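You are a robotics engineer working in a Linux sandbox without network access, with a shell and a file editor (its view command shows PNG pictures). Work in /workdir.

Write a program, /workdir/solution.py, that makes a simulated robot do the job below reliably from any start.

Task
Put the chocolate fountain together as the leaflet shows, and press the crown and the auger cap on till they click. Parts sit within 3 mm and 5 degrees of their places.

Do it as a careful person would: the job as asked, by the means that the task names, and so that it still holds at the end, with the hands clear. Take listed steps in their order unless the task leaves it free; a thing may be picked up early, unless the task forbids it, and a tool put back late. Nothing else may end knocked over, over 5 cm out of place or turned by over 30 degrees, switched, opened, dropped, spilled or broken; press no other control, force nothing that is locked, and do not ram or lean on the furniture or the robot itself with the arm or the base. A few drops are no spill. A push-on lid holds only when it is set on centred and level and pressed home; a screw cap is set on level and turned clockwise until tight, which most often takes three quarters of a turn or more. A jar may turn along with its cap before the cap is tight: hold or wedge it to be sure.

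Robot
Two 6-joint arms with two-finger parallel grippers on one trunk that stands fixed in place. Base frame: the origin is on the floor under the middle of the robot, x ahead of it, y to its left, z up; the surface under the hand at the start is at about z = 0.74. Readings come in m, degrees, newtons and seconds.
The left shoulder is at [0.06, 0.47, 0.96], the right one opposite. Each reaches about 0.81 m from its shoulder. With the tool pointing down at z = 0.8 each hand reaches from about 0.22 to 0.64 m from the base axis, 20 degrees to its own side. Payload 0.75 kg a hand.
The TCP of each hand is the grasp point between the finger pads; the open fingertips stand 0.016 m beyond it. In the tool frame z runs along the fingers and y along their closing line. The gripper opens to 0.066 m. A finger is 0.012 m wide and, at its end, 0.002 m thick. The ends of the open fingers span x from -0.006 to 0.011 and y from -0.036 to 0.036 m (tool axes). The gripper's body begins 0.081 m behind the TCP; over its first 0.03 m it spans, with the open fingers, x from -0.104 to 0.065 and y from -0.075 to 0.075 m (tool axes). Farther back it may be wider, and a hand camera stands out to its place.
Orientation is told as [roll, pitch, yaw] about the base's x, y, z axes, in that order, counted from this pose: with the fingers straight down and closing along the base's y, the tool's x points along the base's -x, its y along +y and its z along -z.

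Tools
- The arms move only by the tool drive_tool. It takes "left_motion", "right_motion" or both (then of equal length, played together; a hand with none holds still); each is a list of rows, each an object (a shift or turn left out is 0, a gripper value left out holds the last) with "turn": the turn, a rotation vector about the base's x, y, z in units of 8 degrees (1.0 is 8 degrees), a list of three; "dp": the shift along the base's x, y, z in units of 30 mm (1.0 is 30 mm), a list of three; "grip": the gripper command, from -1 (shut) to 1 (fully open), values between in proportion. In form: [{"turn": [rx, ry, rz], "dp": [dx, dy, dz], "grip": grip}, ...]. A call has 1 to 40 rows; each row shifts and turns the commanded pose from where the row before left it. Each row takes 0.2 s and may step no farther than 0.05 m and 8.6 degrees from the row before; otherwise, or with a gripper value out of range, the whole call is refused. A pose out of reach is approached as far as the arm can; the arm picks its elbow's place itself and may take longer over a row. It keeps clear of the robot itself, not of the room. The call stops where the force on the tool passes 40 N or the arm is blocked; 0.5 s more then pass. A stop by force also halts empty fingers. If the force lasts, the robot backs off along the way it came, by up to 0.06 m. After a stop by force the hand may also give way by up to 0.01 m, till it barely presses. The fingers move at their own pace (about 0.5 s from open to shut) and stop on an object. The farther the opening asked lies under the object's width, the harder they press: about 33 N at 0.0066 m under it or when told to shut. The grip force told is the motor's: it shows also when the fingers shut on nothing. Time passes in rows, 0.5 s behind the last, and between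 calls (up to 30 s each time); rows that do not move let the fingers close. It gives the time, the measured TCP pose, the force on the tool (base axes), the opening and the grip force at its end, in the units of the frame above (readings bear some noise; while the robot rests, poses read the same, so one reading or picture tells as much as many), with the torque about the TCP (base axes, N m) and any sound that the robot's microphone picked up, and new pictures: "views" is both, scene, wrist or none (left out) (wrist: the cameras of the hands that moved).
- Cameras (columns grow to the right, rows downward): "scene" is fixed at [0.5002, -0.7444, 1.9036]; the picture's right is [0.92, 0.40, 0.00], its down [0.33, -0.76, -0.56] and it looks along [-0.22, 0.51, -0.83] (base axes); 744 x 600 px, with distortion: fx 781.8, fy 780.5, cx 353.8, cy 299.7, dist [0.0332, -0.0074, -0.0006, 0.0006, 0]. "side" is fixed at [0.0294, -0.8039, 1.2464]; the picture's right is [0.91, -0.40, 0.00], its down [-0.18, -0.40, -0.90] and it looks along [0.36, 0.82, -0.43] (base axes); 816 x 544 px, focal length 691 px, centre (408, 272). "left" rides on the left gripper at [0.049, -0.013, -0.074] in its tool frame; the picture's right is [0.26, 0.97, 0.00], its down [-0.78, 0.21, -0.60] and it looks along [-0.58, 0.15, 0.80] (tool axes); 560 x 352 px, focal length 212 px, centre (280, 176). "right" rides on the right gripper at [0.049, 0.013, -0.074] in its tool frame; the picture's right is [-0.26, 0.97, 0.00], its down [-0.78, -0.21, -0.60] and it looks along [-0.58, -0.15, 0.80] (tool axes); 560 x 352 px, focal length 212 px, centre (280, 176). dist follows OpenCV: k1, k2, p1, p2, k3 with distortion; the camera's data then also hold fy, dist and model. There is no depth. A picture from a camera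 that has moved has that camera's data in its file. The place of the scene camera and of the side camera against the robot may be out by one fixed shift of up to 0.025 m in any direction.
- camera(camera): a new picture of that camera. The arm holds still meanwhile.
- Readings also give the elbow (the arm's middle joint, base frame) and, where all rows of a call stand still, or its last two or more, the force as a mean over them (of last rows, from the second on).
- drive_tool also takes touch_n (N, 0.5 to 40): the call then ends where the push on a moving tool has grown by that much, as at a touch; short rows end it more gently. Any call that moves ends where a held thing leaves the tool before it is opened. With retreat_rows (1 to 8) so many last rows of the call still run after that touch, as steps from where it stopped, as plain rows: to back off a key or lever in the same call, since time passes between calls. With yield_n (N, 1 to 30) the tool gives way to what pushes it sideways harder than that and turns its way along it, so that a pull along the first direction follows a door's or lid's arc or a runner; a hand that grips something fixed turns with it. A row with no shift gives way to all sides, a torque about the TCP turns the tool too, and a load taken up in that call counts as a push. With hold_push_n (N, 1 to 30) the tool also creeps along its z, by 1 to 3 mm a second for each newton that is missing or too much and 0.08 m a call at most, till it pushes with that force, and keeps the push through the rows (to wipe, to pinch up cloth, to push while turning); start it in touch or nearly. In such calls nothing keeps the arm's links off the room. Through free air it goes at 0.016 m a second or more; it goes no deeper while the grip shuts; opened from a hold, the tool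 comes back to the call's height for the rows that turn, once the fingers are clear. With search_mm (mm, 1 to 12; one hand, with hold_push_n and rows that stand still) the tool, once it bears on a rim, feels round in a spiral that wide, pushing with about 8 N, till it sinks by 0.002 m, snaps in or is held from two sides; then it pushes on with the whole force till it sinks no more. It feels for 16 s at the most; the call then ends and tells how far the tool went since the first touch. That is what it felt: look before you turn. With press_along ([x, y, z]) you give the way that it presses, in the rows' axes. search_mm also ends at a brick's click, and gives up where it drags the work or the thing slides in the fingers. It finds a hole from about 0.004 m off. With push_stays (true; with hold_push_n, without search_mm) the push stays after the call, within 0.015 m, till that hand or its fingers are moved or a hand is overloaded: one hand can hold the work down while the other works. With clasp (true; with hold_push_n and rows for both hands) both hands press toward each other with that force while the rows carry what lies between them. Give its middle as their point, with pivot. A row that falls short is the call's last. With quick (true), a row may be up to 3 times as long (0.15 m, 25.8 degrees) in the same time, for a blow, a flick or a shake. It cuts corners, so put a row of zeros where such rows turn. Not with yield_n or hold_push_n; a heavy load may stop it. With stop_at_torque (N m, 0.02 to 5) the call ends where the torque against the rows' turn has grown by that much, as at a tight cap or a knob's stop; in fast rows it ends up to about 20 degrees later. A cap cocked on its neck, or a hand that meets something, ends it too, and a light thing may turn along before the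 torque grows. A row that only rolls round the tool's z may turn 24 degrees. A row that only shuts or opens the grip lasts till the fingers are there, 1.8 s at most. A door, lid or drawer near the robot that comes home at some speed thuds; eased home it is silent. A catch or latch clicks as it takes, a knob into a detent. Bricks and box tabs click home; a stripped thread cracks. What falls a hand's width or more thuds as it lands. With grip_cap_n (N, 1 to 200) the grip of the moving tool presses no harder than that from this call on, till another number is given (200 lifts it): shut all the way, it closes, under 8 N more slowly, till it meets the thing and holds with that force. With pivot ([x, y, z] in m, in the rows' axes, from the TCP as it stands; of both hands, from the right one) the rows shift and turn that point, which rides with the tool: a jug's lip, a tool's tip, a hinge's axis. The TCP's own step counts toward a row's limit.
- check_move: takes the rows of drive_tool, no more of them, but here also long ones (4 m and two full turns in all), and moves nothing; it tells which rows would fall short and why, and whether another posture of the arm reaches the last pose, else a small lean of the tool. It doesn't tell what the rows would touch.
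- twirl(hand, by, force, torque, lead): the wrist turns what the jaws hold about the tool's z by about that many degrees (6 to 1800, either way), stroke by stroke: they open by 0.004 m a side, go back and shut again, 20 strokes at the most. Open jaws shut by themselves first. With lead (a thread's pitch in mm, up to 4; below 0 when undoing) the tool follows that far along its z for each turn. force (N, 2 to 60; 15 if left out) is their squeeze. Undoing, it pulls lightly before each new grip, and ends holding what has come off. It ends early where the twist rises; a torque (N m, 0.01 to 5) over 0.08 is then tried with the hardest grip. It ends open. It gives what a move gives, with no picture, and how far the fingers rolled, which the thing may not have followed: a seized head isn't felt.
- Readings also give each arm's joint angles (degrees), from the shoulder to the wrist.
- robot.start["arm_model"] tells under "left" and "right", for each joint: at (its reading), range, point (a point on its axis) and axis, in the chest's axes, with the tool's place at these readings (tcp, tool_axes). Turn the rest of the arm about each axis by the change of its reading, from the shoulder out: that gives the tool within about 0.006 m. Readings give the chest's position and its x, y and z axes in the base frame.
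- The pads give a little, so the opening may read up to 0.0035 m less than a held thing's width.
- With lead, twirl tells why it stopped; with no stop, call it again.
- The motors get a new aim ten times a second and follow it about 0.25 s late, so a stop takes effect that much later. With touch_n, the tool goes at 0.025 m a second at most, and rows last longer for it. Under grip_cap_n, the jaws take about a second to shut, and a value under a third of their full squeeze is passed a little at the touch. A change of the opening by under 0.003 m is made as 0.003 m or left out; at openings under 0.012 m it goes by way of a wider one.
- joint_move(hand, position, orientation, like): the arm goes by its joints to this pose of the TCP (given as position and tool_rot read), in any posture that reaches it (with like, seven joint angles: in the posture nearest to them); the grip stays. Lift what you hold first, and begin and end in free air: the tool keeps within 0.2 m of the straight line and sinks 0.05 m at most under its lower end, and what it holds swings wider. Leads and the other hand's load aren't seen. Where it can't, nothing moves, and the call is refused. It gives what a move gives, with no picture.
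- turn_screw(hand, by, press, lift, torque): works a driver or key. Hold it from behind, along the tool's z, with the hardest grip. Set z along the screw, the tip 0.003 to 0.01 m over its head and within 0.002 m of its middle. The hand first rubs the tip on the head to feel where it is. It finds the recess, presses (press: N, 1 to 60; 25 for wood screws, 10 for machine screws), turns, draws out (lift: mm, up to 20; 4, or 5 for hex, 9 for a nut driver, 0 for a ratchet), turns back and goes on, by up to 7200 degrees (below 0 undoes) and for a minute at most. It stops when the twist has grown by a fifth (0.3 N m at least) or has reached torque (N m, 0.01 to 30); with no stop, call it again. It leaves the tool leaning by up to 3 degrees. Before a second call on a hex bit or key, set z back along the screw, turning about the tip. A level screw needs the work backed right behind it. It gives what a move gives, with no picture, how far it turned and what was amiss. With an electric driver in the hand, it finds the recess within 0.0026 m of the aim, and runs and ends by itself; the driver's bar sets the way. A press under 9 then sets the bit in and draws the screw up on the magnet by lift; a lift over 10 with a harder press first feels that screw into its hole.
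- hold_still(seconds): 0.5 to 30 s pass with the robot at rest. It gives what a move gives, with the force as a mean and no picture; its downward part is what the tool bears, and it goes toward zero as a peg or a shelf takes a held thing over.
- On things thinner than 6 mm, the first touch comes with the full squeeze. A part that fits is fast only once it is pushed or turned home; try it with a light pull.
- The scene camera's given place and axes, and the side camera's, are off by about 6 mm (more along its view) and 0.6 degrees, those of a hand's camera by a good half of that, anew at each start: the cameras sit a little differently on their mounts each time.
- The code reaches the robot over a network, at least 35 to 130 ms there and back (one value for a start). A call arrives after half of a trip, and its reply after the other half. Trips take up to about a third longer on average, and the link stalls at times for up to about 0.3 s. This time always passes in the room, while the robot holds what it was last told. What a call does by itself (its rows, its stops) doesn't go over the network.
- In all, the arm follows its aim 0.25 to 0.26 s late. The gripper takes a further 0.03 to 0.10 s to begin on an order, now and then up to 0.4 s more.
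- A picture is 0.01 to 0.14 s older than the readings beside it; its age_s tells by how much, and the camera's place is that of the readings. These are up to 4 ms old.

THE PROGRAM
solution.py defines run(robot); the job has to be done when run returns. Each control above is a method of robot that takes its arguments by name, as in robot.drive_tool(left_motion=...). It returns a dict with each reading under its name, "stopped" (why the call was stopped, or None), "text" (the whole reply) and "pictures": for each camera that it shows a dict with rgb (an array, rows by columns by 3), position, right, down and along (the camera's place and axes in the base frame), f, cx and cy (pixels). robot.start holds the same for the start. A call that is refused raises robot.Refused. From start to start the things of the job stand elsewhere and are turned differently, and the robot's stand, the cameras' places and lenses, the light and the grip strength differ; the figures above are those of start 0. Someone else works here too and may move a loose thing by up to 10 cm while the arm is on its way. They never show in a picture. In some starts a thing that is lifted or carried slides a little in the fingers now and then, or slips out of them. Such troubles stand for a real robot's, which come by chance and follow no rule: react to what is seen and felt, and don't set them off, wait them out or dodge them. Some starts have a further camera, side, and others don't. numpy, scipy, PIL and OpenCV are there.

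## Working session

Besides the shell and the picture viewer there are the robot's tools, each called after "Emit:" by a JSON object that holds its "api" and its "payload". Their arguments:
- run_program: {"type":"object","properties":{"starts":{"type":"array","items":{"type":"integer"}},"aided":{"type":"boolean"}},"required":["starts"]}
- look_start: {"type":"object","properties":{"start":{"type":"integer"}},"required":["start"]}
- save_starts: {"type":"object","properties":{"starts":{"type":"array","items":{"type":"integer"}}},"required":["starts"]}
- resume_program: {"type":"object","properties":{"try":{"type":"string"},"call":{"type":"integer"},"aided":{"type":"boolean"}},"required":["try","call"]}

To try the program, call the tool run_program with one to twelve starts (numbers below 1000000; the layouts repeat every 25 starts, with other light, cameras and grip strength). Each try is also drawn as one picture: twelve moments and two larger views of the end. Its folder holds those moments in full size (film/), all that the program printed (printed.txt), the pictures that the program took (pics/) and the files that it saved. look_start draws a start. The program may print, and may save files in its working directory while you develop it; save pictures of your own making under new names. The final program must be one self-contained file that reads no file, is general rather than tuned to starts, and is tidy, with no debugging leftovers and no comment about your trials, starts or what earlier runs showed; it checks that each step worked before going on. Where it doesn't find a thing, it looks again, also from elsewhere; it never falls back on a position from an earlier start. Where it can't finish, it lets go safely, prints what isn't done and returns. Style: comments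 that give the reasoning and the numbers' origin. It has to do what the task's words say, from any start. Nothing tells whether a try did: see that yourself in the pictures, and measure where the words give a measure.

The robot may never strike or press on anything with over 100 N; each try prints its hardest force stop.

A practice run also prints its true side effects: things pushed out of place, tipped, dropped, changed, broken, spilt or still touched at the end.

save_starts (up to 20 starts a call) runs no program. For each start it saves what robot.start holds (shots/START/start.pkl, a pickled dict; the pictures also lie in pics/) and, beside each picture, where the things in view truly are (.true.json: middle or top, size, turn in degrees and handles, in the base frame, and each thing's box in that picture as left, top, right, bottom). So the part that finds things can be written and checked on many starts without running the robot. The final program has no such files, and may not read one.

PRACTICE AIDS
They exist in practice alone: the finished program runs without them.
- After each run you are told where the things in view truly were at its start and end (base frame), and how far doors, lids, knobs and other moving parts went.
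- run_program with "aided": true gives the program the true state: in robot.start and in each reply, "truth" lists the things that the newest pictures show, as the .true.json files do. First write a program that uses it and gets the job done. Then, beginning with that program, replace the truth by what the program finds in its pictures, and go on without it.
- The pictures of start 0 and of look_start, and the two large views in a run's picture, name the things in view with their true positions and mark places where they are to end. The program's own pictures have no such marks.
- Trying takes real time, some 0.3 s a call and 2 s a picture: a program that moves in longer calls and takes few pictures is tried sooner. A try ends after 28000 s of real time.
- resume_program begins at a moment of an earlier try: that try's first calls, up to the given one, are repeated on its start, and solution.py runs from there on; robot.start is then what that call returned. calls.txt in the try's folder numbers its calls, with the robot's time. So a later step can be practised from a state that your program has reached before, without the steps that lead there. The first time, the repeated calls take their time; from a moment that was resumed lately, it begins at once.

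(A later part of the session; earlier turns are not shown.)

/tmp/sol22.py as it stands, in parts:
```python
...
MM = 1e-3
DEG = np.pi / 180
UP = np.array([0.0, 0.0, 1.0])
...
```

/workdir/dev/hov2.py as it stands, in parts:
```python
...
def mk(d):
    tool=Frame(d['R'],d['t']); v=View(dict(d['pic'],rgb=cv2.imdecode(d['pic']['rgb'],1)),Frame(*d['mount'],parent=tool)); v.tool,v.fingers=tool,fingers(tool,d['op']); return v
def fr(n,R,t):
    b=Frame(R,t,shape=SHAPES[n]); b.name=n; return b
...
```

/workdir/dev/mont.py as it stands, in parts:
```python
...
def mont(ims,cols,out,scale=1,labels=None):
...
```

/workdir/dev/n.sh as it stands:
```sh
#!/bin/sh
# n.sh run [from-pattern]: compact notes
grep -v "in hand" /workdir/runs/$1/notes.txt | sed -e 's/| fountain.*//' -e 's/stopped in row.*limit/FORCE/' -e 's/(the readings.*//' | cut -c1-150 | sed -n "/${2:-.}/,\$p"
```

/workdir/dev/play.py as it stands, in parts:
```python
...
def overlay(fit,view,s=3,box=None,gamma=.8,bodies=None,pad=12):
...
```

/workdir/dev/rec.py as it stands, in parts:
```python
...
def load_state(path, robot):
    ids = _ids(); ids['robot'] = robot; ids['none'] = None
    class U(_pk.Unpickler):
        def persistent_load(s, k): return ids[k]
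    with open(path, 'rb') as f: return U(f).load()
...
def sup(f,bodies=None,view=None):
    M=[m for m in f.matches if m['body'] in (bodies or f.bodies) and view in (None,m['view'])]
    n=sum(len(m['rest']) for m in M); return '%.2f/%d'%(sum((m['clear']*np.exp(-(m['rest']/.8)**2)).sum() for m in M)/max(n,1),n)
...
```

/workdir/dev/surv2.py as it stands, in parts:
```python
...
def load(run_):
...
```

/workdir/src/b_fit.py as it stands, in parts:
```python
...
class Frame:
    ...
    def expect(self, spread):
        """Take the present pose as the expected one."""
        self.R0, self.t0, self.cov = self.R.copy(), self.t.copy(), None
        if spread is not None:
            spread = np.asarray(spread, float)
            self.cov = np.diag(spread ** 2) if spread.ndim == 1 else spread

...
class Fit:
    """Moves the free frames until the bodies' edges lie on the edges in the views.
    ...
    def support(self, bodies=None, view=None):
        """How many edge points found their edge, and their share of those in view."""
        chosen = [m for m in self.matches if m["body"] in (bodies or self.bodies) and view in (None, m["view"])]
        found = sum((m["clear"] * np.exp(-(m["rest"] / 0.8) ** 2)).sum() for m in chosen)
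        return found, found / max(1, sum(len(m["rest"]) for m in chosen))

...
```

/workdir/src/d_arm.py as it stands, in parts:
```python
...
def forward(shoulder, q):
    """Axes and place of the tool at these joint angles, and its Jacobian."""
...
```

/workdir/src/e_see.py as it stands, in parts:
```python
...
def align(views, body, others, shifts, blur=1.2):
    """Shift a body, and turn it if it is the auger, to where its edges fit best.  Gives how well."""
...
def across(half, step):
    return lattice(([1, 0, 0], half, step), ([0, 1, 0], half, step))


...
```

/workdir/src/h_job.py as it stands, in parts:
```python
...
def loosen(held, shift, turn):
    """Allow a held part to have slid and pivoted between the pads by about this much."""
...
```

```bash
cd /workdir; cat src/h_job.py
```

```text
# ---------------------------------------------------------------------------
# The job
# ---------------------------------------------------------------------------

# Stops from which a hand looks over its half of the table: bearing, distance from the shoulder, tilt.
FIRST_LOOK = [(12, 0.22, 0), (45, 0.24, 0), (64, 0.36, 5), (60, 0.47, 0), (58, 0.42, 30), (38, 0.33, 22), (12, 0.3, 15)]
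SECOND_LOOK = [(-12, 0.25, 10), (18, 0.37, 0), (40, 0.43, 0), (50, 0.5, 15), (78, 0.45, 5), (70, 0.31, 15)]
PARKED = 15, 0.22, 1.07
# Where the idle hand may watch from: its tilt, and its distance from the fountain's axis along the fingers.
WATCH_POINTS = [(50, 0.135), (42, 0.15), (50, 0.165), (35, 0.17), (42, 0.19), (28, 0.19), (28, 0.23), (18, 0.25)]


def loosen(held, shift, turn):
    """Allow a held part to have slid and pivoted between the pads by about this much."""
    lever = np.eye(6)
    lever[:3, 3:] = np.cross(np.eye(3), held.t - PAD).T
    cov = lever @ np.diag(np.r_[shift, shift / 2, shift, [turn] * 3] ** 2) @ lever.T
    if isinstance(held.shape, Screw):
        cov[3:, 3:] += 0.2 ** 2 * np.outer(held.R[:, 2], held.R[:, 2])
    held.expect(cov)


def on_guide(body):
    """How far a fit may move a part that has been found on its guide; only the auger's turn about its axis shows."""
    return [MM, MM, 3 * MM, 3 * DEG, 3 * DEG, 0.5 if isinstance(body.shape, Screw) else 1e-4]


def leant(attitude):
    """The attitude rolled so that what was upright in the hand leans 17 degrees to the left, or as far as it can."""
    return attitude - [0, np.arcsin(min(0.7, np.sin(17 * DEG) / np.sin(attitude[0]))), 0]


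class Job:
    """One hand fetches and fits a part while the other one watches from the side."""

    def __init__(self, robot):
        self.rig, self.room = Rig(robot), Room()
        self.arms = self.rig.arms
        self.arm, self.grasp, self.held = self.arms[0], None, None   # the working arm, and the part in its hand
        self.base_seen, self.done = False, 0

    def idle(self):
        return self.arms[self.arms.index(self.arm) - 1]

    # --- getting about

    def travel(self, arm, place, attitude, point=TCP, opening=None):
        load = self.held if arm is self.arm else None
        path, clearance = self.room.route(arm, arm.meant(point), (place, attitude), point, opening or arm.opening(), load)
        if clearance < LEAST:
            raise Trouble(f"the {arm.name} hand has no free way")
        arm.attitude = attitude
        arm.follow(path, opening)

    def park(self, arm):
        if np.linalg.norm(arm.meant()[0] - arm.around(*PARKED)) > 0.02:
            self.travel(arm, arm.around(*PARKED), LEVEL, opening=WIDEST)

    def withdraw(self, arm):
        """From wherever a hand has ended, take it up into free air and begin anew there."""
        loaded = self.held is not None and arm is self.arm
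        if not loaded and arm.where()[2] < 1.05 and self.base_seen:
            arm.grip(min(WIDEST, arm.opening() + 18 * MM))
        point = self.held.t if loaded else TCP
        arm.shift(max(0, 1.025 + 0.035 * (not loaded) - arm.where(point)[2]) * UP)
        R, t = arm.pose()
        attitude = self.level() if loaded else np.r_[min(np.arccos(-R[2, 2]), 0.7), 0, 0]
        away = (t - arm.shoulder)[:2]
        reach = np.clip(np.linalg.norm(away), *(np.array([0.22, 0.4]) + HAND * np.sin(attitude[0])))
        arm.swing(np.r_[arm.shoulder[:2] + reach * unit(away), max(t[2], 1.08)], attitude)

    # --- looking

    def survey(self):
        """Look over the table with the empty hands for the base and the loose parts; if need be, twice."""
        names = [step.name for step in STEPS[len(self.room.mounted):]]
        z = 1.04 + 0.03 * (len(self.room.mounted) > 1)   # over the leaflets, and over the auger once that stands
        views = []
        for stops in (FIRST_LOOK, SECOND_LOOK):
            for arm in self.arms:
                arm.move(arm.around(*PARKED), LEVEL, opening=WIDEST)
                for bearing, away, tilt in stops:
                    arm.move(arm.around(bearing, away, z), np.array([tilt * DEG, 0, 0]))
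                    views.append(arm.look())
                arm.move(arm.around(*PARKED), LEVEL)
            found = self.locate(views, names)
            if found and len(self.room.loose) == len(names):
                break
        if not found:
            raise Trouble("the base is not to be seen")

    def locate(self, views, names):
        """Find the base and the named parts in the views, and with them the arms' offsets."""
        room, before = self.room, self.room.base.t
        self.rig.doubt = Rig.FIRST_DOUBT / (9 if self.base_seen else 1)
        if not find_base(views, room.base, room.mounted, *(([before], 0.02) if self.base_seen else ([], 0.12))):
            room.base.t = before
            return False
        # The parts that are found at first bring the views into line, so that all can be found.
        # A true part then shows over half of its edges, a look-alike among the other things about a third.
        for least, reaches in ((0.35, (6, 5, 4, 3, 2)), (0.42, (3, 2, 1.5))):
            parts = find_parts(views, names, room.fountain(), least)
            for body in parts:
                body.expect(body.cov)
            fit = Calibration(views, room.base, room.fountain() + parts, [], reaches, FAR_VIEWS)
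        fit.accept()
        if self.base_seen:   # only a clear match is followed in among the other things
            parts = [body for body in parts if body.merit > 0.52 or room.bounds(hull_points(body)) > 0]
        for body in room.loose:   # what is out of sight now stays where it was last seen
            if sum(b.name == body.name for b in parts) < names.count(body.name) and all(apart(body, b) > 0 for b in parts):
                parts.append(body)
        room.loose, self.base_seen = parts, True
        room.bare = Chart(views, *WORK_AREA).bare(0.025)
        room.widen()
        return True

    def watch(self, step, point):
        """Bring the idle hand to where it sees the part go on, clear of everything and of the working hand."""
        arm, room, attitude = self.idle(), self.room, self.arm.attitude
        path = self.arm.line(*((self.on_axis(step, z), attitude) for z in (step.over + 40, step.seat)), point)[0]
        if step.guide == 2:
            path.append(backward(self.arm.shoulder, self.on_axis(step, step.mouth), leant(attitude), point)[0])
        working = cKDTree(np.vstack(sweep(self.arm, path, WIDEST, self.held)))
        best = ENOUGH, None, None
        for tilt, away in WATCH_POINTS:
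            attitude = np.array([tilt * DEG, 0, 0])
            q, within = backward(arm.shoulder, self.on_axis(step, max(step.seat, step.mouth - 50)), attitude, away * UP)
            if within and best[0] < 20 * MM and not straight([q]):
                gap = min(room.clearance(arm, [q], WIDEST),
                          working.query(np.vstack(sweep(arm, [q], WIDEST)))[0].min() - 10 * MM)
                best = max(best, (gap, q, attitude), key=lambda option: option[0])
        if best[1] is not None:
            place = forward(arm.shoulder, best[1])[1]
            if np.linalg.norm(arm.meant()[0] - place) > 0.015:
                self.travel(arm, place, best[2], opening=WIDEST)

    def look_both(self):
        """A picture from each hand, the working one first."""
        views = [self.arm.look(), self.idle().look()]
        views[0].fingers = views[1].fingers = views[0].fingers + views[1].fingers
        return views

    def observe(self, views, more=()):
        """Fit the fountain, these further bodies and the arms' offsets to close pictures."""
        for view in views:
            # The offsets change with the posture and the load, those of the wrist most.
            moved = min(1, np.linalg.norm(view.read - view.arm.seen_at) / 0.5) + 0.05
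            joints = 6 * self.arms.index(view.arm) + np.arange(6)
            self.rig.doubt[joints, joints] += moved * np.radians([0.06, 0.1, 0.1, 0.25, 0.25, 0.25]) ** 2
            view.arm.seen_at = view.read
        self.rig.doubt[[12, 13], [12, 13]] += (0.2 * MM) ** 2
        fountain = self.room.fountain()
        for reaches in ((8, 6, 4, 3, 2, 1.5), (14, 11, 8, 6, 4, 3, 2, 1.5)):
            fit = Calibration(views, self.room.base, fountain + list(more), self.room.loose, reaches, NEAR_VIEWS)
            lost = [view for view in views if fit.missed(fountain, view)]
            if not lost:
                break
            for view in lost:   # the play in a nearly straight wrist can roll a picture by two degrees
                rolls = 6 * self.arms.index(view.arm) + np.array([3, 5])
                self.rig.doubt[rolls, rolls] += (1.5 * DEG) ** 2
        if fit.support(fountain)[1] < 0.25:
            raise Trouble("the fountain is not where it was")
        fit.accept()
        return fit

    def still_held(self):
        """Whether the opening says that the part is still between the fingers."""
        return self.arm.opening() > (HOLDS[self.held.name].width - 8) * MM

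    def see_held(self, view, shift, turn):
        """Find the part in its hand's picture, for it may have slid or pivoted.  Gives the share of its edges seen."""
        held, others = self.held, self.room.fountain()
        if not self.still_held():
            raise Trouble(f"the {held.name} is gone from the hand")

        def merit(fit):
            # Edges in view that the picture doesn't show count against a pose.
            found, share = fit.support()
            return found - 0.3 * found / max(share, 0.01), share, held.R, held.t

        held.parent, R, t = view.tool, held.R, held.t
        loosen(held, shift, turn)
        best = first = merit(Fit([view], [held], others, (8, 6, 4, 3, 2, 1.5)))
        # A long part may slide far down without leaving the fingers, and most of its outline stays the same.
        is_long = held.shape.height > 0.1
        if first[1] < 0.45 or is_long:
            for angle in np.arange(-32, 33, 8) * DEG if first[1] < 0.45 else [0]:
                for drop in np.arange(0, 61 if is_long else 1, 12) * MM:
                    held.R = rot_y(angle) @ R
                    held.t = PAD + rot_y(angle) @ (t - PAD) - drop * held.R[:, 2]
                    axes = view.tool.R
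                    shifts = lattice((axes[:, 0], 12 * MM, MM), (axes[:, 2], 12 * MM, MM))
                    held.t = held.t + best_shift([view], held, others, shifts, blur=2.0)[0] @ axes
                    loosen(held, 2 * MM, 4 * DEG)
                    best = max(best, merit(Fit([view], [held], others)), key=lambda tried: tried[0])
            held.R, held.t = (best if best[0] > first[0] + 8 else first)[2:]
            loosen(held, 2 * MM, 2 * DEG)
        return best[1]

    def measure(self, shift=0.7 * MM, turn=0.7 * DEG):
        """Find out how the held part stands to the fountain."""
        views = self.look_both()
        self.see_held(views[0], shift, turn)
        self.observe(views, [self.held])

    # --- taking a part and letting go of it

    def fetch(self, step):
        """Take the step's part; first make room if the hand can't get at it."""
        if not any(body.name == step.name for body in self.room.loose):
            raise Trouble(f"the {step.name} is not to be seen")
        grasp = grasp_for(self.room, self.arms, step)
        if gap_of(grasp) < ENOUGH:
            move = way_out(self.room, self.arms, step, max(LEAST, gap_of(grasp) + 2 * MM))
            if move:
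                self.pick(move[0])
                self.set_down(move[1])
                grasp = grasp_for(self.room, self.arms, step)
        if grasp is None:
            raise Trouble(f"no hand can get at the {step.name}")
        self.pick(grasp)

    def pick(self, grasp):
        arm, body, room = grasp.arm, grasp.body, self.room
        self.arm, opening = arm, open_for(body.name)
        self.park(self.idle())
        self.travel(arm, grasp.hover(), grasp.attitude, PAD, opening)
        # From close by the part is found again, as this hand sees it and in case it has been moved.
        view, others = arm.look(), [other for other in room.bodies() if other is not body]
        align([view], body, others, across(21 * MM, 1.4 * MM))
        body.expect([5 * MM, 5 * MM, MM, 0.3 * DEG, 0.3 * DEG, 0.5 if isinstance(body.shape, Screw) else 1e-4])
        if Fit([view], [body], others, (4, 3, 2, 1.5)).support()[1] < 0.3:
            room.loose.remove(body)
            raise Trouble(f"the {body.name} is not where it was")
        back = (grasp.hover() - grasp.place()) / 3
        arm.settle(grasp.place() + back / 2, grasp.attitude, PAD, 2 * MM, back=back)
        arm.move(grasp.place(), point=PAD, step=0.004, free=False)   # the fingertips may meet the table
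        arm.grip(0)
        room.loose.remove(body)
        # The pads give by up to 3.5 mm.
        if not -6 < arm.opening() / MM - HOLDS[body.name].width < 3:
            raise Trouble(f"the fingers didn't close well on the {body.name}")
        R, t = arm.pose()
        self.grasp, self.held = grasp, Frame(R.T @ body.R, R.T @ (body.t - t), shape=body.shape)
        self.held.name = body.name
        self.held.t[1] -= (self.held.t + grasp.height * self.held.R[:, 2])[1]   # the fingers centre it
        arm.move(arm.meant(PAD)[0] + 0.04 * UP, point=PAD, step=0.012)
        if self.see_held(arm.look(), 2 * MM, 3 * DEG) < 0.3:
            arm.move(grasp.place(), point=PAD, step=0.008, free=False)
            self.release()
            raise Trouble(f"what the fingers took doesn't look like the {body.name}")

    def release(self):
        """Let go and back off along the fingers.  Gives the part's frame as it was left."""
        R, t = self.arm.pose()
        body = Frame(R @ self.held.R, t + R @ self.held.t, shape=self.held.shape)
        body.name, self.held = self.held.name, None
        self.arm.grip(open_for(body.name))
        self.arm.shift(-HOVER * R[:, 2])
        return body

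    def set_down(self, grasp):
        """Stand the held part on the table."""
        arm, held, spot, yaw = self.arm, self.held, grasp.body.t, grasp.attitude * [0, 0, 1]
        self.travel(arm, spot + 0.03 * UP, self.level() + yaw, held.t)
        self.see_held(arm.look(), 2 * MM, 2 * DEG)
        arm.settle(spot + 5 * MM * UP, self.level() + yaw, held.t, 2 * MM, back=0.015 * UP)
        arm.move(spot - MM * UP, point=held.t, step=0.003, free=False)
        body = self.release()
        self.room.loose.append(standing(body.name, np.r_[body.t[:2], self.room.base.t[2]]))

    def put_back(self):
        """Stand the held part where it came from, or else on a free spot."""
        held, home = self.held, self.grasp.body.t
        body, on_table = standing(held.name, home), home[2] < self.room.base.t[2] + 0.01
        hold = self.arm, (PAD - held.t) @ held.R[:, 2], self.level()[0], 0
        for body.t in [home] * int(on_table) + free_spots(self.room, body):
            grasp = best_grasp(self.room, [body], [hold])
            if grasp:
                return self.set_down(grasp)
        raise Trouble(f"there is no place to put the {held.name} down")

    # --- fitting a part

    def on_axis(self, step, z):
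        """The place on the axis of the step's guide at this height (mm)."""
        guide = self.room.base if step.guide is None else self.room.mounted[step.guide]
        R, t = guide.world()
        return t + R[:, 2] * (self.room.base.t[2] + z * MM - t[2])

    def foot(self):
        """The height of the held part's foot over the table, in mm."""
        return (self.arm.where(self.held.t)[2] - self.room.base.t[2]) / MM

    def level(self):
        """The hand's attitude at which the held part is upright."""
        return np.array(upright(self.held.R[:, 2]))

    def centre(self, step, z, aside, above=3 * MM):
        """Bring the held part upright and onto the axis at this height."""
        self.arm.settle(self.on_axis(step, z), self.level(), self.held.t, aside, above)

    def thread(self, step):
        """Carry the part over its guide and get it on."""
        self.travel(self.arm, self.on_axis(step, step.over + 12), self.level(), self.held.t)
        self.watch(step, self.held.t)
        self.measure(2 * MM, 2 * DEG)
        if step.over > step.mouth:
            self.centre(step, step.over + 5, 2 * MM)
        # Each move ends about a millimetre off, and the bores have no more play than that.  So the
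        # part is tried a little (mm) beyond the axis, short of it and to either side, until it slips on.
        for beyond, left in ((0, 0), (0, 0), (1, 0), (-1, 0), (0, 0.8), (0, -0.8), (2, 0), (-2, 0)):
            self.centre(step, step.mouth + 6, 2.5 * MM)   # out of touch, for the guide gives way to a touch
            self.measure()
            (self.hook if step.guide == 2 else self.dip)(step, beyond, left)
            if self.foot() < step.mouth - 2.5:
                return
        raise Trouble(f"the {step.name} doesn't go on")

    def near_mouth(self, step, beyond, left, over):
        """The place so many mm from the mouth of the step's guide, as seen from the working arm."""
        outward = unit((self.room.base.t - self.arm.shoulder) * [1, 1, 0])
        return self.on_axis(step, step.mouth + over) + (beyond * outward + left * np.cross(UP, outward)) * MM

    def dip(self, step, beyond, left):
        """Lower the part a little; if it lands on the guide's end, the soft arm presses with no more than 3 N."""
        self.arm.settle(self.near_mouth(step, beyond, left, 4), self.level(), self.held.t, 0.7 * MM)
        self.arm.move(self.near_mouth(step, beyond, left, -7), point=self.held.t, step=0.004, free=False)

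    def hook(self, step, beyond, left):
        """Put a ring onto the tower, on which it has only 0.4 mm of play.

        The ring leans to the left and dips its low side past the tower's edge.
        Moved to the right, it takes the tower's top along in its hollow, as
        the tower stands loosely.  Set upright then, it is bound to be centred.
        """
        level = self.level()
        leaning = leant(level)
        # At a quarter of the height that the lean gives its high side, the ring reaches round without resting on top.
        over = SHAPES["tower"].rz[4, 0] / MM * np.sin(level[0]) * np.sin(level[1] - leaning[1]) / 4
        self.arm.settle(self.near_mouth(step, beyond, left + 4, over), leaning, self.held.t, 1.5 * MM, 0.9 * MM)
        for aside, z, share in ((-4.5, over + 0.5, 1), (-3.5, -3.5, 0.2), (0, -7, 0)):
            self.arm.move(self.near_mouth(step, beyond, left + aside, z), level + share * (leaning - level),
                          self.held.t, step=0.003, free=False)

    def lower(self, step):
        """Let the part down to its seat in short stages; where it sticks, centre it anew."""
        stalls = 0
        while self.foot() > step.seat + 1.5 and stalls < 4:
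            before = self.foot()
            goal = max(before - 12, step.seat - 5)
            self.arm.move(self.on_axis(step, goal), self.level(), self.held.t, 0.007, free=False)
            if self.foot() < step.seat + 1.5:
                break
            if before - self.foot() > 0.4 * (before - goal):
                self.arm.learn()
                continue
            stalls += 1
            self.measure()
            if self.foot() < step.seat + 2.5:
                break
            if stalls < 4:
                self.centre(step, self.foot() + 3, 0.7 * MM, 2 * MM)
        if self.foot() > max(step.mouth - 8, step.seat + 2.5):
            raise Trouble(f"the {step.name} sticks at the top")

    def find_on_guide(self, step, body, views):
        """Put a part that has left the hand where the views show it.  Gives the share of its edges seen."""
        fountain, tried = self.room.fountain(), []
        level = rot_z(np.arctan2(body.R[1, 0] - body.R[0, 1], body.R[0, 0] + body.R[1, 1]))
        left_at = max(step.seat, (body.t[2] - self.room.base.t[2]) / MM)
        # Mostly it is on its seat or has stuck on the way down; if it fell, it may hang aslant on the guide's end.
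        sliding = [(z, level, 2 * MM, MM) for z in np.arange(step.seat, left_at + 8, 10)]
        hanging = [(z, rot_z(way) @ rot_y(lean) @ rot_z(-way) @ level, 14 * MM, 2 * MM) for z in {step.seat + 4, step.mouth}
                   for lean in np.radians([7, 17, 27]) for way in np.arange(0, 360, 45) * DEG]
        for poses in (sliding, hanging):
            for z, body.R, aside, grain in poses:
                body.t = self.on_axis(step, z)
                align(views, body, fountain, lattice((UP, 6 * MM, grain), ([1, 0, 0], aside, grain), ([0, 1, 0], aside, grain)))
                body.expect(on_guide(body))
                tried.append((Fit(views, [body], fountain, (3, 2, 1.5)).support()[1], body.R, body.t))
            share, body.R, body.t = max(tried, key=lambda t: t[0])
            if share > 0.52:
                break
        return share

    def inspect(self, step, body):
        """See whether a part that has been let go sits on its seat; if it doesn't, it counts as loose again."""
        room, views = self.room, self.look_both()
        if self.find_on_guide(step, body, views) < 0.4:
            raise Trouble(f"the {step.name} is not to be seen on the fountain")
        body.parent, body.t = room.base, body.t - room.base.t
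        body.expect(on_guide(body))
        self.observe(views, [body])
        if body.t[2] > (step.seat + 3.5) * MM or np.hypot(*body.t[:2]) > 4 * MM or body.R[2, 2] < np.cos(8 * DEG):
            room.take_off(body)
            raise Trouble(f"the {step.name} hasn't gone down to its seat")
        # On its seat it is upright and centred but for its play.
        body.R = rot_z(np.arctan2(body.R[1, 0], body.R[0, 0]))
        body.t = np.r_[0, 0, step.seat * MM]
        body.expect([0.3 * MM] * 3 + [0.15 * DEG] * 2 + [0.2 if isinstance(body.shape, Screw) else 1e-4])
        room.mounted.append(body)

    def press(self, step):
        """Press the topmost part home with the nearer arm's empty hand; in a grip it would slide before it clicked."""
        how = PRESSES[step.name]
        arm = min(self.arms, key=lambda arm: np.linalg.norm(arm.shoulder - self.room.base.t))
        if arm is not self.arm:
            self.park(self.arm)
            self.arm = arm
        top, over = step.seat + how.height, self.on_axis(step, step.over + 28)
        # The more upright the fingers, the less the wrist gives.
        attitudes = np.radians([[tilt, 0, 0] for tilt in how.tilts])
        attitude = max(attitudes, key=lambda attitude: backward(arm.shoulder, over + 0.01 * UP, attitude, how.point)[1])
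        self.travel(arm, over, attitude, how.point, how.opening * MM)
        self.watch(step, how.point)
        self.observe(self.look_both())
        arm.settle(self.on_axis(step, top + 4), attitude, how.point, MM)
        arm.move(self.on_axis(step, top - 4), point=how.point, step=0.004, free=False)
        arm.push(how.point, 42)
        arm.move(over, point=how.point, step=0.012)
        if not self.rig.clicked:
            if step.name == "cap":   # once it has missed its catch, it clicks only when put on anew
                self.room.take_off(self.room.mounted.pop())
            raise Trouble(f"the {step.name} doesn't click")

    # --- the whole job

    def advance(self):
        """Do what is left of the next step."""
        step = STEPS[self.done]
        if len(self.room.mounted) == self.done:
            self.fetch(step)
            self.thread(step)
            self.lower(step)
            self.inspect(step, self.release())
        if step.name in PRESSES and not self.rig.clicked:
            self.press(step)
        self.done, self.rig.clicked = self.done + 1, False

    def recover(self):
        """Get the hands clear and empty."""
        if self.held and not self.still_held():
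            body, step = self.release(), STEPS[self.done]
            if body.name == step.name and apart(body, self.room.base) < -self.room.base.shape.radius:
                with suppress(Trouble):   # it has slipped out over the fountain, and may have fallen onto it
                    self.inspect(step, body)
        for arm in (self.idle(), self.arm):
            self.withdraw(arm)
        if self.held:
            self.put_back()
            self.park(self.arm)

    def work(self):
        """Do the steps in turn.  After any trouble, begin the step anew with a look over the table."""
        troubles = 0
        while self.done < len(STEPS) and troubles < 8:
            try:
                if troubles or not self.base_seen:
                    self.recover()
                    self.survey()
                self.advance()
                troubles = 0
            except Trouble as trouble:
                print(f"Step {self.done + 1}: {trouble}.")
                troubles += 1
        if self.done < len(STEPS):
            with suppress(Trouble):
                self.recover()
            print("Not done: " + ", ".join(step.name for step in STEPS[self.done:]) + ".")
        for arm in self.arms:
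            with suppress(Trouble):
                self.park(arm)


def run(robot):
    Job(robot).work()
```

```bash
cd /workdir; cat dev/hov.py dev/hov2.py; ls /tmp/hov | wc -l; ls /tmp/hov | head -5; ls runs | tail -30; du -sh runs; df -h /workdir | tail -1
```

```text
"""hov.py run: collect the hover and first in-hand views of each pick"""
import sys,os
run_=sys.argv[1]; os.environ['SOL']=f'/workdir/runs/{run_}/solution.py'; os.environ['NOTES']='/dev/null'
exec(open('/workdir/dev/play.py').read())
out=[]; cur={}
_look=Arm.look
def look(s):
    v=_look(s); r=TAPE.L[TAPE.i][2]
    if 'g' in cur:
        g=cur['g']; d=dict(pic=r['pictures'][s.name],R=v.tool.R.copy(),t=v.tool.t.copy(),mount=s.mount,op=s.opening(),read=v.read,off=s.offset.copy(),call=TAPE.i,truth=r.get('truth'))
        if 'hover' not in cur:
            cur.update(hover=d,name=g.body.name,arm=s.name,bR=g.body.R.copy(),bt=g.body.t.copy(),att=g.attitude,h=g.height,others=[(b.name,*b.world()) for b in JOB.room.bodies() if b is not g.body],base=JOB.room.base.t.copy())
        else:
            cur.update(hand=d,hR=JOB.held.R.copy(),ht=JOB.held.t.copy(),fit_t=g.body.t.copy()); raise Done
    return v
Arm.look=look
_pick=Job.pick
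def pick(s,g):
    global JOB; JOB=s; cur['g']=g
    try: _pick(s,g)
    except Trouble: cur['fit_t']=g.body.t.copy(); raise Done
Job.pick=pick
def nosurvey(s): raise Done
Job.survey=nosurvey; Job.press=lambda s,step:nosurvey(s)
for c in sorted(int(f.split('_')[-1][:-4]) for f in glob.glob(rundir(run_)+'/state_*.pkl')):
    cur.clear()
    try: play(run_,c)
    except Exception as e: print(run_,c,'err',repr(e)[:80])
    cur.pop('g',None)
    if 'hover' in cur: out.append(dict(cur))
pickle.dump(out,open(f'/tmp/hov/{run_}.pkl','wb')); print(run_,len(out),flush=True)
import sys,os
exec(open('/workdir/dev/play.py').read())
def mk(d):
    tool=Frame(d['R'],d['t']); v=View(dict(d['pic'],rgb=cv2.imdecode(d['pic']['rgb'],1)),Frame(*d['mount'],parent=tool)); v.tool,v.fingers=tool,fingers(tool,d['op']); return v
def fr(n,R,t):
    b=Frame(R,t,shape=SHAPES[n]); b.name=n; return b
if __name__=='__main__':
  res=[]
  for f in sorted(glob.glob('/tmp/hov/*.pkl')):
    line=[]
    for p in pickle.load(open(f,'rb')):
        if p['bt'][2]>.76 or 'fit_t' not in p: continue
        v=mk(p['hover']); others=[fr(*o) for o in p['others']]; b=fr(p['name'],p['bR'],p['fit_t']); eye=v.frame.world()[1]
        Fit.DEPTH_DOUBT=.003; best=None; scr=isinstance(b.shape,Screw)
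        for s in (-.1,-.05,0,.05,.1):
            b.R,b.t=p['bR'],p['fit_t']+s*(p['fit_t']+b.shape.middle-eye)
            align([v],b,others,across(3*MM,1*MM))
            b.expect([8*MM,8*MM,8*MM,1*DEG,1*DEG,.5 if scr else 1e-4])
            F=Fit([v],[b],others,(4,3,2,1.5,1.5)); sh=F.support()[1]
            if best is None or sh>best[0]: best=sh,b.t.copy(),np.sqrt(F.spread(b)[2,2])
        dz=best[1][2]-p['base'][2]; r=dict(run=f[9:-4],name=p['name'],arm=p['arm'],dz=dz,share=best[0],sd=best[2],moved=best[1]-p['fit_t'],R=v.tool.R,q=p['hover']['read'])
        if 'hand' in p:
            Fit.DEPTH_DOUBT=.003; w=mk(p['hand']); h=fr(p['name'],p['hR'],p['ht']); h.parent=w.tool; loosen(h,4*MM,3*DEG)
            F=Fit([w],[h],[],(8,6,4,3,2,1.5)); r['inhand']=(h.t+p['h']*h.R[:,2])-(p['ht']+p['h']*p['hR'][:,2]); r['hs']=F.support()[1]
        res.append(r); line.append('%s%s %.0f'%(p['name'][:3],p['arm'][0].upper(),dz*1e3))
    print(f[9:-4],' '.join(sorted(line,key=lambda s:s[3])),flush=True)
  pickle.dump(res,open('/tmp/hovres.pkl','wb'))
28
024_start1.pkl
024_start10.pkl
024_start11.pkl
024_start12.pkl
024_start13.pkl
024_start7
024_start9
025_start16
025_start17
025_start18
025_start19
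025_start20
025_start21
025_start22
025_start23
025_start24
025_start25
025_start5
025_start9
026_start16
026_start17
026_start19
026_start21
026_start22
026_start23
026_start24
026_start29
026_start30
026_start34
026_start45
026_start50
027_start27
027_start46
027_start49
027_start55
4.8G	runs
/dev/vda        252G  7.0G   75G   9% /
```

```bash
cd /workdir; sh dev/n.sh 027_start27 | head -60; cat > /tmp/a.py <<'E'
exec(open('/workdir/dev/hov2.py').read().split("if __name__")[0])
P=pickle.load(open('/tmp/hov/027_start27.pkl','rb'))
ims=[];lab=[]
for p in P:
    if p['name']=='tower':
        print(p['hover']['call'],p['bt'],p['fit_t'],[t for t in p['hover']['truth'] if 'tower' in t['name']],p['base'],[t['centre'] for t in p['hover']['truth'] if 'base' in t['name']])
        for t in (p['bt'],p['fit_t']):
            v=mk(p['hover']); others=[fr(*o) for o in p['others']]; b=fr(p['name'],p['bR'],t); b.expect([1e-6]*6)
            F=Fit([v],[b],others,(2,)); ims.append(overlay(F,v,1.5,box=(0,0,560,352))); lab.append(sup(F))
mont(ims,2,'/workdir/pics/m.png',1,lab)
E
python /tmp/a.py
```

```text
-- recover [call 0]
  locate True 14 views 0.73/7723 base [384.4, -0.4, 740.1] [('bea', 0.86), ('tow', 0.81), ('sma', 0.79), ('med', 0.78), ('lar', 0.76), ('aug', 0.71), 
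== [call 37] t=43 bearing
  pick bearing left 8.0 [35.0, 0.0, 30.0] room 20.0 at [429.1, 258.3, 740.0]
  hover moved [-4.4, -0.3, -0.2] 0.76/83
    settle z 14 x1 [-1.5, -0.5, -1.1]
    down z 8 [-1.7, -1.4, -1.2] F [-4.1, 2.6, 4.2]
  see  [-0.2, -2.9, 112.8] [-0.1, 0.3] true [0.0, -3.0, 112.0] tilt 1 0.76/90 0.53/28 
    settle z 108 x2 [0.7, 1.2, -0.9]
  see  [0.7, 1.4, 107.0] [-0.1, -0.3] true [1.0, 1.0, 106.0] tilt 0 0.76/91 0.48/27 
    settle z 106 x3 [-0.0, -0.3, -0.8]
    down z 95 [-0.2, 0.1, 0.0] F [0.3, -0.9, 3.9]
  DIP bearing left [0, 0] -7.0
    down z 83 [-0.2, 0.2, 0.8] F [1.2, -1.7, 2.5]
    down z 73 [0.1, -0.2, 5.6] F [-4.9, 7.6, 13.3]
  released
  see  [0.4, -0.7, 77.7] [-1.0, 0.5] true [0.0, -1.0, 78.0] tilt 0 0.71/73 0.66/46 
== [call 62] t=96 auger
  pick auger left 120.0 [35.0, 0.0, 0.0] room 38.8 at [387.3, 138.7, 740.0]
  hover moved [-0.6, 0.8, 0.1] 0.68/164
    settle z 126 x1 [0.8, 0.8, -0.1]
    down z 120 [0.4, 0.0, -0.0] F [-3.9, 5.1, 2.2]
  see  [-0.5, -2.2, 110.3] [-0.5, 0.5] true [-1.0, -1.0, 111.0] tilt 1 0.77/189 0.65/265 
    settle z 108 x1 [0.3, -1.1, 0.0]
  see  [0.3, -1.2, 108.0] [0.2, 0.3] true [0.0, 0.0, 109.0] tilt 0 0.78/192 0.66/261 
    settle z 106 x4 [0.3, 0.5, -1.6]
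    down z 95 [0.3, 0.0, 0.6] F [1.2, -0.9, 2.3]
  DIP auger left [0, 0] -6.4
    down z 84 [0.4, -0.6, 1.8] F [0.7, -0.7, 4.8]
  released
  see  [0.6, -0.5, 85.4] [-0.0, -0.0] true [1.0, 0.0, 86.0] tilt 0 0.74/162 0.63/269 
== [call 87] t=139 tower
  pick tower left 110.0 [45.0, 0.0, 0.0] room 35.6 at [355.5, 376.5, 740.0]
  hover moved [19.7, -8.3, -0.1] 0.47/176
    settle z 115 x4 [-0.9, 0.2, -0.5]
    down z 110 [-0.1, -0.2, -0.1] F [-4.9, 1.7, 2.8]
  see  [-10.2, 17.4, 290.7] [3.8, -7.9] true [-4.0, 6.0, 290.0] tilt 9 0.77/79 0.78/118 
    settle z 269 x1 [1.8, 0.6, 0.5]
  !! drive_tool None thud
  DROPPED 1 0.0 true [0.0, 0.0, 66.0] tilt 0
  TROUBLE test drop 0.71/533
-- recover [call 110]
  released
  see  [-0.3, -0.5, 65.6] [0.6, 0.9] true [0.0, 0.0, 66.0] tilt 0 0.00/0 0.68/135 
  locate True 14 views 0.74/6343 base [384.5, 0.0, 740.0] [('sma', 0.79), ('med', 0.77), ('lar', 0.76), ('spa', 0.67), ('cro', 0.65), ('cap', 0.62), (
== [call 151] t=233 tower
== [call 151] t=233 large tier
  pick large tier right 26.0 [43.0, 0.0, 0.0] room 37.0 at [408.6, -182.4, 740.0]
  hover moved [0.9, 2.3, -0.1] 0.72/264
    settle z 31 x2 [1.3, 1.3, -0.1]
    down z 26 [-0.1, 0.4, -0.2] F [-4.6, -3.2, 3.9]
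  see  [0.8, -1.2, 267.2] [-0.1, 0.2] true [1.0, -2.0, 267.0] tilt 0 0.65/300 0.75/136 
    settle z 269 x2 [0.6, 0.1, 1.2]
  !! drive_tool None thud
  DROPPED 1 0.0 true [0.0, -1.0, 106.0] tilt 0
  TROUBLE test drop 0.76/636
-- recover [call 176]
  released
  see  [0.2, -1.6, 104.0] [-0.3, 0.1] true [0.0, -1.0, 106.0] tilt 0 0.00/0 0.77/92 
  locate True 14 views 0.71/5757 base [384.4, 0.1, 739.9] [('sma', 0.8), ('med', 0.75), ('spa', 0.68), ('cro', 0.66), ('cap', 0.6), ('spa', 0.6)] offs
92 [0.35553937 0.37654729 0.74000036] [0.37524285 0.36819892 0.73994674] [{'name': 'fountain tower', 'centre': [0.357, 0.376, 0.824], 'size': [0.044, 0.044, 0.168], 'yaw': 171.0, 'tilt': 0, 'foot_top_z': [0.74, 0.908]}] [0.38424719 0.00000627 0.74003618] [[0.385, 0.0, 0.791]]
```

View /workdir/pics/m.png

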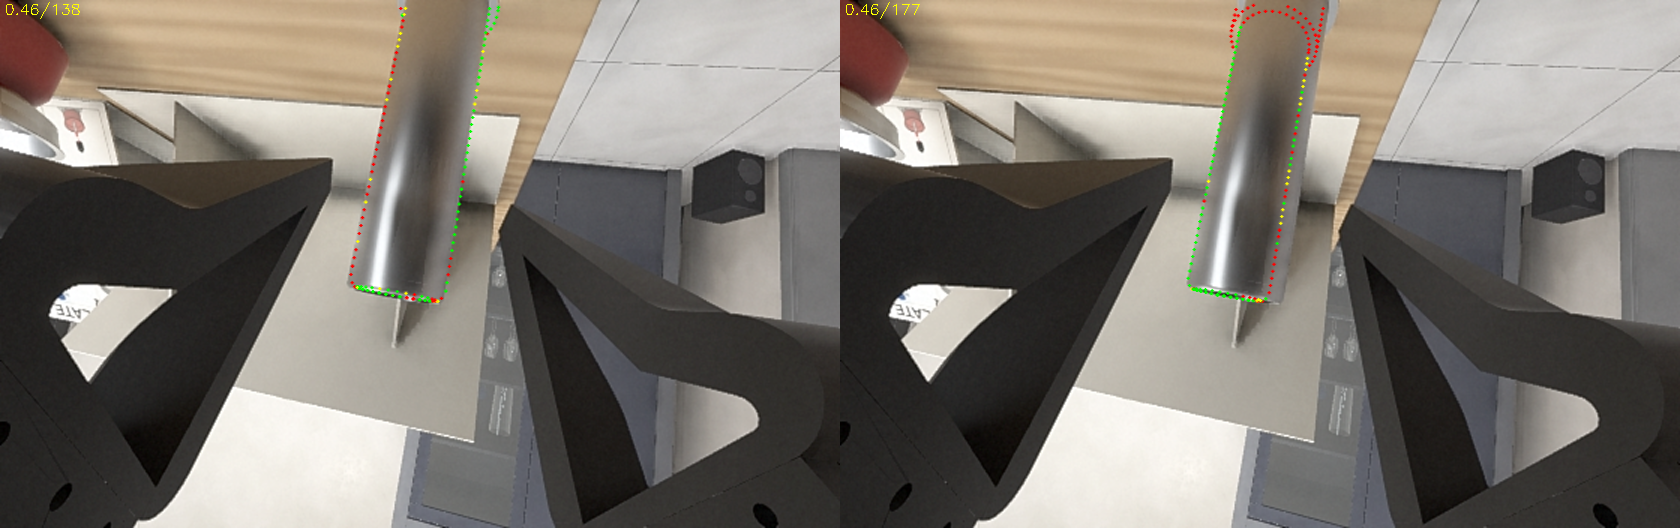

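```bash
cd /workdir; cat > dev/hov3.py <<'E'
import sys,os,time,collections
exec(open('/workdir/dev/hov2.py').read().split("if __name__")[0])
def refs():
    out=[]
    for f in sorted(glob.glob('/tmp/hov/*.pkl')):
        for p in pickle.load(open(f,'rb')):
            if p['bt'][2]>.76 or 'fit_t' not in p: continue
            p['run']=f[9:-4]
            if 'hand' in p:
                Fit.DEPTH_DOUBT=.003; w=mk(p['hand']); best=None
                for dz in (0,-8,8,-16):
                    h=fr(p['name'],p['hR'],p['ht']+dz*MM*UP); h.parent=w.tool; loosen(h,4*MM,3*DEG)
                    F=Fit([w],[h],[],(8,6,4,3,2,1.5))
                    if best is None or F.support()[1]>best[0]+.03: best=F.support()[1],(h.t+p['h']*h.R[:,2])-(p['ht']+p['h']*p['hR'][:,2])
                p['hs']=best[0]; p['ref']=p['fit_t']+p['hover']['R']@best[1]
            out.append(p)
    return out
if not os.path.exists('/tmp/hovref.pkl'): pickle.dump(refs(),open('/tmp/hovref.pkl','wb'))
P=pickle.load(open('/tmp/hovref.pkl','rb'))
def old(v,b,others):
    Fit.DEPTH_DOUBT=.03
    align([v],b,others,across(21*MM,1.4*MM)); b.expect([5*MM,5*MM,MM,.3*DEG,.3*DEG,.5 if isinstance(b.shape,Screw) else 1e-4])
    return Fit([v],[b],others,(4,3,2,1.5)).support()[1]
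def new(zs,dd,blur=2.0,tilt=.5,rises=(0,-6,6)):
  def f(v,b,others):
    Fit.DEPTH_DOUBT=dd/b.shape.bound*MM
    R,t,tried=b.R,b.t,[]
    for rise,half in product(rises,(7*MM,21*MM)):
        b.R,b.t=R,t+rise*MM*UP
        align([v],b,others,across(half,half/(7 if half<.01 else 14)),blur)
        b.t0=None
        b.expect([8*MM,8*MM,zs*MM,tilt*DEG,tilt*DEG,.5 if isinstance(b.shape,Screw) else 1e-4]); b.t0[2]=t[2]
        sh=Fit([v],[b],others,(4,3,2,1.5,1.5)).support()[1]
        tried.append((sh-2*np.linalg.norm(b.t-t),sh,b.R,b.t))
    _,sh,b.R,b.t=max(tried,key=lambda t:t[0]); return sh
  return f
def ev(label,f):
    E=collections.defaultdict(list); bad=[]; t0=time.time()
    for p in P:
        v=mk(p['hover']); others=[fr(*o) for o in p['others']]; b=fr(p['name'],p['bR'],p['bt'])
        sh=f(v,b,others)
        if 'ref' in p and p['hs']>.45:
            e=(b.t+p['h']*b.R[:,2]-p['ref']-p['h']*UP)@p['hover']['R']/MM; E[p['name']].append(e)
            if np.hypot(e[0],e[2])>5 or abs(e[1])>4 or sh<.4: bad.append((p['run'],p['name'],e.round(1).tolist(),round(sh,2)))
        else: bad.append((p['run'],p['name'],'noref',((b.t-p['bt'])/MM).round(1).tolist(),round(sh,2)))
    print('==',label,'%.2fs'%((time.time()-t0)/len(P)))
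    for k,e in E.items(): print('  %-12s'%k,len(e),'median',np.median(e,0).round(1),'mad',(1.48*np.median(abs(e-np.median(e,0)),0)).round(1),'max',np.abs(e).max(0).round(1))
    for b in bad: print('    ',*b)
if __name__=='__main__':
    for a in sys.argv[1:]: ev(a,eval(a))
E
python dev/hov3.py old > /tmp/o1.txt; (python dev/hov3.py "new(3,.2)" > /tmp/o2.txt &  python dev/hov3.py "new(4,.1)" > /tmp/o3.txt; wait); cat /tmp/o1.txt /tmp/o2.txt /tmp/o3.txt
```

```text
== old 0.05s
  auger        31 median [ 1.  -0.1 -0.4] mad [0.8 0.4 1. ] max [3.4 1.  3.8]
  tower        29 median [0.1 0.  1.2] mad [0.6 0.4 2.1] max [2.4 1.6 6.5]
  large tier   24 median [0.2 0.2 0.3] mad [0.4 0.1 1.4] max [1.4 0.4 5. ]
  spacer       51 median [ 0.9  0.2 -1.1] mad [0.8 0.5 1.4] max [2.7 1.4 5.6]
  medium tier  23 median [ 0.2  0.2 -0.3] mad [0.4 0.1 1.2] max [2.2 0.5 3.7]
  small tier   23 median [ 0.  -0.3  0.4] mad [0.4 0.4 1.7] max [1.4 1.2 3.9]
  crown        23 median [0.3 0.2 0. ] mad [0.7 0.1 2.6] max [2.5 0.5 6. ]
  cap          22 median [0.1 0.2 1.1] mad [0.6 0.2 1.1] max [3.3 0.7 5.9]
  bearing      12 median [ 2.1 -0.5 -1.3] mad [0.5 0.6 1.9] max [3.  1.4 3.5]
     024_start11 small tier noref [0.5, 0.1, 0.2] 0.74
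     024_start13 large tier noref [1.1, -0.5, -0.1] 0.73
     024_start14 medium tier noref [0.4, 0.8, -0.1] 0.72
     024_start4 tower [-1.6, -1.6, 4.9] 0.6
     024_start9 tower noref [-1.2, -3.8, 0.2] 0.85
     026_start16 tower [-1.9, 0.1, 5.3] 0.76
     026_start16 spacer noref [22.7, -16.5, 0.1] 0.1
     026_start16 crown [2.5, 0.5, -6.0] 0.85
     026_start21 bearing noref [2.1, -4.4, -0.0] 0.77
     026_start21 bearing noref [1.8, -4.6, -0.0] 0.81
     026_start21 bearing noref [1.7, -4.6, 0.1] 0.74
     026_start21 spacer noref [-1.8, -22.5, 0.1] 0.31
     026_start23 large tier noref [2.8, 16.8, -0.2] 0.39
     026_start23 cap [-3.3, 0.2, 5.9] 0.79
     026_start23 cap noref [10.7, -6.3, 0.1] 0.23
     026_start23 cap noref [3.4, -3.5, 0.0] 0.22
     026_start23 cap noref [13.7, 10.4, 0.0] 0.27
     026_start23 cap noref [5.9, -2.9, 0.1] 0.24
     026_start23 cap noref [6.5, -3.7, 0.0] 0.24
     026_start29 spacer [2.7, 0.6, -5.6] 0.7
     026_start30 auger noref [-0.3, -0.6, -0.1] 0.58
     026_start30 auger [3.4, 0.2, -3.8] 0.65
     026_start34 tower [1.1, -0.3, 0.2] 0.36
     027_start27 tower noref [19.7, -8.3, -0.1] 0.47
     027_start49 tower [2.4, 1.4, -6.5] 0.88
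     027_start49 large tier noref [-10.1, -4.2, -0.5] 0.64
     027_start49 large tier noref [-11.0, -4.5, -0.6] 0.62
     027_start49 large tier noref [-12.1, -4.9, -0.5] 0.61
     027_start49 large tier noref [-15.3, -15.5, -0.0] 0.22
     027_start49 large tier noref [-14.6, -15.7, -0.2] 0.22
     027_start49 large tier noref [1.6, 3.7, -0.2] 0.2
     027_start49 large tier noref [-17.6, -16.8, 0.2] 0.24
     027_start49 large tier noref [-17.4, -17.0, 0.1] 0.22
== new(3,.2) 0.14s
  auger        31 median [ 1.  -0.1 -0.6] mad [0.8 0.4 0.6] max [3.1 1.1 4.7]
  tower        29 median [ 0.3 -0.1  0.4] mad [0.6 0.7 0.6] max [2.1 2.2 2.6]
  large tier   24 median [ 0.3  0.3 -0.2] mad [0.3 0.1 0.5] max [1.2 0.6 1.1]
  spacer       51 median [0.5 0.1 0. ] mad [0.5 0.4 0.7] max [2.5 1.3 1.6]
  medium tier  23 median [-0.1  0.1 -0. ] mad [0.5 0.1 0.6] max [1.8 0.6 0.8]
  small tier   23 median [ 0.1 -0.3 -0.1] mad [0.4 0.3 0.5] max [1.1 1.1 1.1]
  crown        23 median [0.2 0.1 0.3] mad [0.4 0.1 0.5] max [1.3 0.4 1. ]
  cap          22 median [0.4 0.2 0.3] mad [0.4 0.3 0.9] max [2.  0.8 2. ]
  bearing      12 median [ 1.8 -0.3 -0.3] mad [0.5 0.6 1.3] max [2.4 1.5 2.1]
     024_start11 small tier noref [-1.2, 0.5, 1.4] 0.74
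     024_start13 large tier noref [1.8, -0.0, -0.7] 0.73
     024_start14 medium tier noref [1.1, 1.3, -0.8] 0.73
     024_start9 tower noref [-2.2, -2.8, 0.9] 0.85
     026_start16 spacer noref [14.4, -7.8, 3.1] 0.09
     026_start21 bearing noref [2.0, -4.1, 0.1] 0.77
     026_start21 bearing noref [1.9, -4.6, -0.1] 0.81
     026_start21 bearing noref [1.5, -4.2, 0.5] 0.74
     026_start21 spacer noref [-9.2, -17.8, 5.3] 0.39
     026_start23 large tier noref [-5.0, 8.9, 3.6] 0.77
     026_start23 cap noref [10.4, -2.8, 1.6] 0.24
     026_start23 cap noref [3.9, -4.0, -0.5] 0.24
     026_start23 cap noref [16.8, 12.6, -1.6] 0.4
     026_start23 cap noref [4.4, -1.9, 1.4] 0.24
     026_start23 cap noref [6.4, -3.5, 0.2] 0.25
     026_start30 auger noref [0.2, -1.8, -0.9] 0.58
     026_start34 tower [1.1, -0.3, 0.4] 0.37
     027_start27 tower noref [-1.1, -0.3, 1.2] 0.83
     027_start49 large tier noref [-7.4, -2.7, -2.3] 0.64
     027_start49 large tier noref [-7.5, -2.5, -3.0] 0.61
     027_start49 large tier noref [-8.5, -2.9, -3.0] 0.62
     027_start49 large tier noref [-5.4, -9.5, -7.7] 0.69
     027_start49 large tier noref [-5.7, -10.0, -7.9] 0.66
     027_start49 large tier noref [-5.9, -9.6, -8.0] 0.66
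     027_start49 large tier noref [-6.0, -10.2, -8.2] 0.7
     027_start49 large tier noref [-5.8, -9.6, -8.4] 0.67
== new(4,.1) 0.15s
  auger        31 median [ 1.1 -0.1 -0.6] mad [0.9 0.4 0.6] max [5.2 1.1 3.2]
  tower        29 median [ 0.3 -0.1  0.4] mad [0.6 0.7 0.6] max [2.1 2.2 2.6]
  large tier   24 median [ 0.3  0.3 -0.1] mad [0.3 0.1 0.4] max [1.2 0.6 1.1]
  spacer       51 median [0.4 0.1 0. ] mad [0.6 0.4 0.6] max [2.4 1.3 1.5]
  medium tier  23 median [-0.1  0.1 -0. ] mad [0.5 0.1 0.6] max [1.8 0.6 0.8]
  small tier   23 median [ 0.1 -0.3 -0. ] mad [0.4 0.3 0.6] max [1.1 1.1 1. ]
  crown        23 median [0.2 0.1 0.3] mad [0.4 0.2 0.3] max [1.4 0.4 1.1]
  cap          22 median [0.3 0.2 0.4] mad [0.4 0.3 0.6] max [1.8 0.8 2.3]
  bearing      12 median [ 1.7 -0.3  0.1] mad [0.6 0.6 1.5] max [2.6 1.4 2.2]
     024_start11 small tier noref [-1.1, 0.5, 1.4] 0.74
     024_start13 large tier noref [1.9, -0.0, -0.7] 0.73
     024_start14 medium tier noref [1.2, 1.3, -0.9] 0.73
     024_start9 tower noref [-2.2, -2.8, 0.9] 0.85
     026_start16 spacer noref [13.0, -6.5, 5.7] 0.1
     026_start21 bearing noref [2.3, -4.7, -0.4] 0.77
     026_start21 bearing noref [1.9, -4.8, -0.3] 0.81
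     026_start21 bearing noref [1.4, -3.9, 0.7] 0.74
     026_start21 spacer noref [-9.5, -17.5, 5.5] 0.39
     026_start23 auger [5.2, 0.5, 1.9] 0.61
     026_start23 large tier noref [-5.0, 8.9, 3.7] 0.77
     026_start23 cap noref [9.5, -2.4, 2.3] 0.23
     026_start23 cap noref [4.1, -4.2, -0.8] 0.24
     026_start23 cap noref [17.3, 12.7, -2.0] 0.41
     026_start23 cap noref [5.2, -5.5, -0.7] 0.23
     026_start23 cap noref [7.6, -4.3, -0.8] 0.25
     026_start30 auger noref [0.2, -1.8, -0.9] 0.59
     026_start34 tower [1.0, -0.3, 0.5] 0.37
     027_start27 tower noref [-1.1, -0.3, 1.2] 0.83
     027_start49 large tier noref [-7.4, -2.6, -2.3] 0.64
     027_start49 large tier noref [-7.5, -2.5, -3.0] 0.61
     027_start49 large tier noref [-8.5, -2.8, -3.1] 0.62
     027_start49 large tier noref [-5.4, -9.5, -7.8] 0.69
     027_start49 large tier noref [-5.6, -9.9, -8.0] 0.67
     027_start49 large tier noref [-5.9, -9.5, -8.1] 0.66
     027_start49 large tier noref [-6.0, -10.1, -8.3] 0.7
     027_start49 large tier noref [-5.8, -9.6, -8.5] 0.67
```

```bash
cd /workdir; cat > dev/hov4.py <<'E'
exec(open('/workdir/dev/hov3.py').read().split("if __name__=='__main__':\n    for a")[0])
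f=new(3.5,.15); A=[];B=[]; first={}
for p in P:
    r=p['run']
    if r not in first:
        c=min(int(f_.split('_')[-1][:-4]) for f_ in glob.glob(f'/workdir/runs/{r}/state_*.pkl'))
        j=load_state(f'/workdir/runs/{r}/state_{c}.pkl',None); first[r]={a.name:(a.offset,a.shoulder) for a in j.arms}, [(b.name,b.t) for b in j.room.loose]
    if not any(np.allclose(t,p['bt']) for n,t in first[r][1]): continue
    v=mk(p['hover']); others=[fr(*o) for o in p['others']]; b=fr(p['name'],p['bR'],p['bt'])
    if f(v,b,others)<.55: continue
    g=b.t+p['h']*b.R[:,2]; loc=(g-p['hover']['t'])@p['hover']['R']; off,sh=first[r][0][p['arm']]
    R,t,_=forward(sh,p['hover']['read']+off); e=p['bt']+p['h']*UP
    A.append((g-e)/MM); B.append((t+R@loc-e)/MM)
    if max(np.linalg.norm(A[-1]),np.linalg.norm(B[-1]))>6: print(r,p['name'],p['arm'],A[-1].round(1),B[-1].round(1))
for X in (A,B): X=np.array(X); print(len(X),X.mean(0).round(1),X.std(0).round(1),np.percentile(np.linalg.norm(X,axis=1),[50,90,99]).round(1))
E
python dev/hov4.py
```

```text
026_start23 large tier right [-4.9  8.7  3.7] [-3.3  5.6  3.5]
026_start23 medium tier right [-4.   7.1  2. ] [-2.1  4.3  2.2]
026_start23 cap right [-8.1  9.7  3.1] [-6.5  7.9  2.2]
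027_start49 tower right [-3.5 -6.1 -2.9] [-4.7 -8.3 -4.5]
87 [-0.3  0.4 -0.2] [1.8 2.3 1.5] [ 2.2  4.3 10.9]
87 [ 0.   0.1 -0.2] [1.8 2.1 1.4] [ 2.3  4.1 10.5]
```

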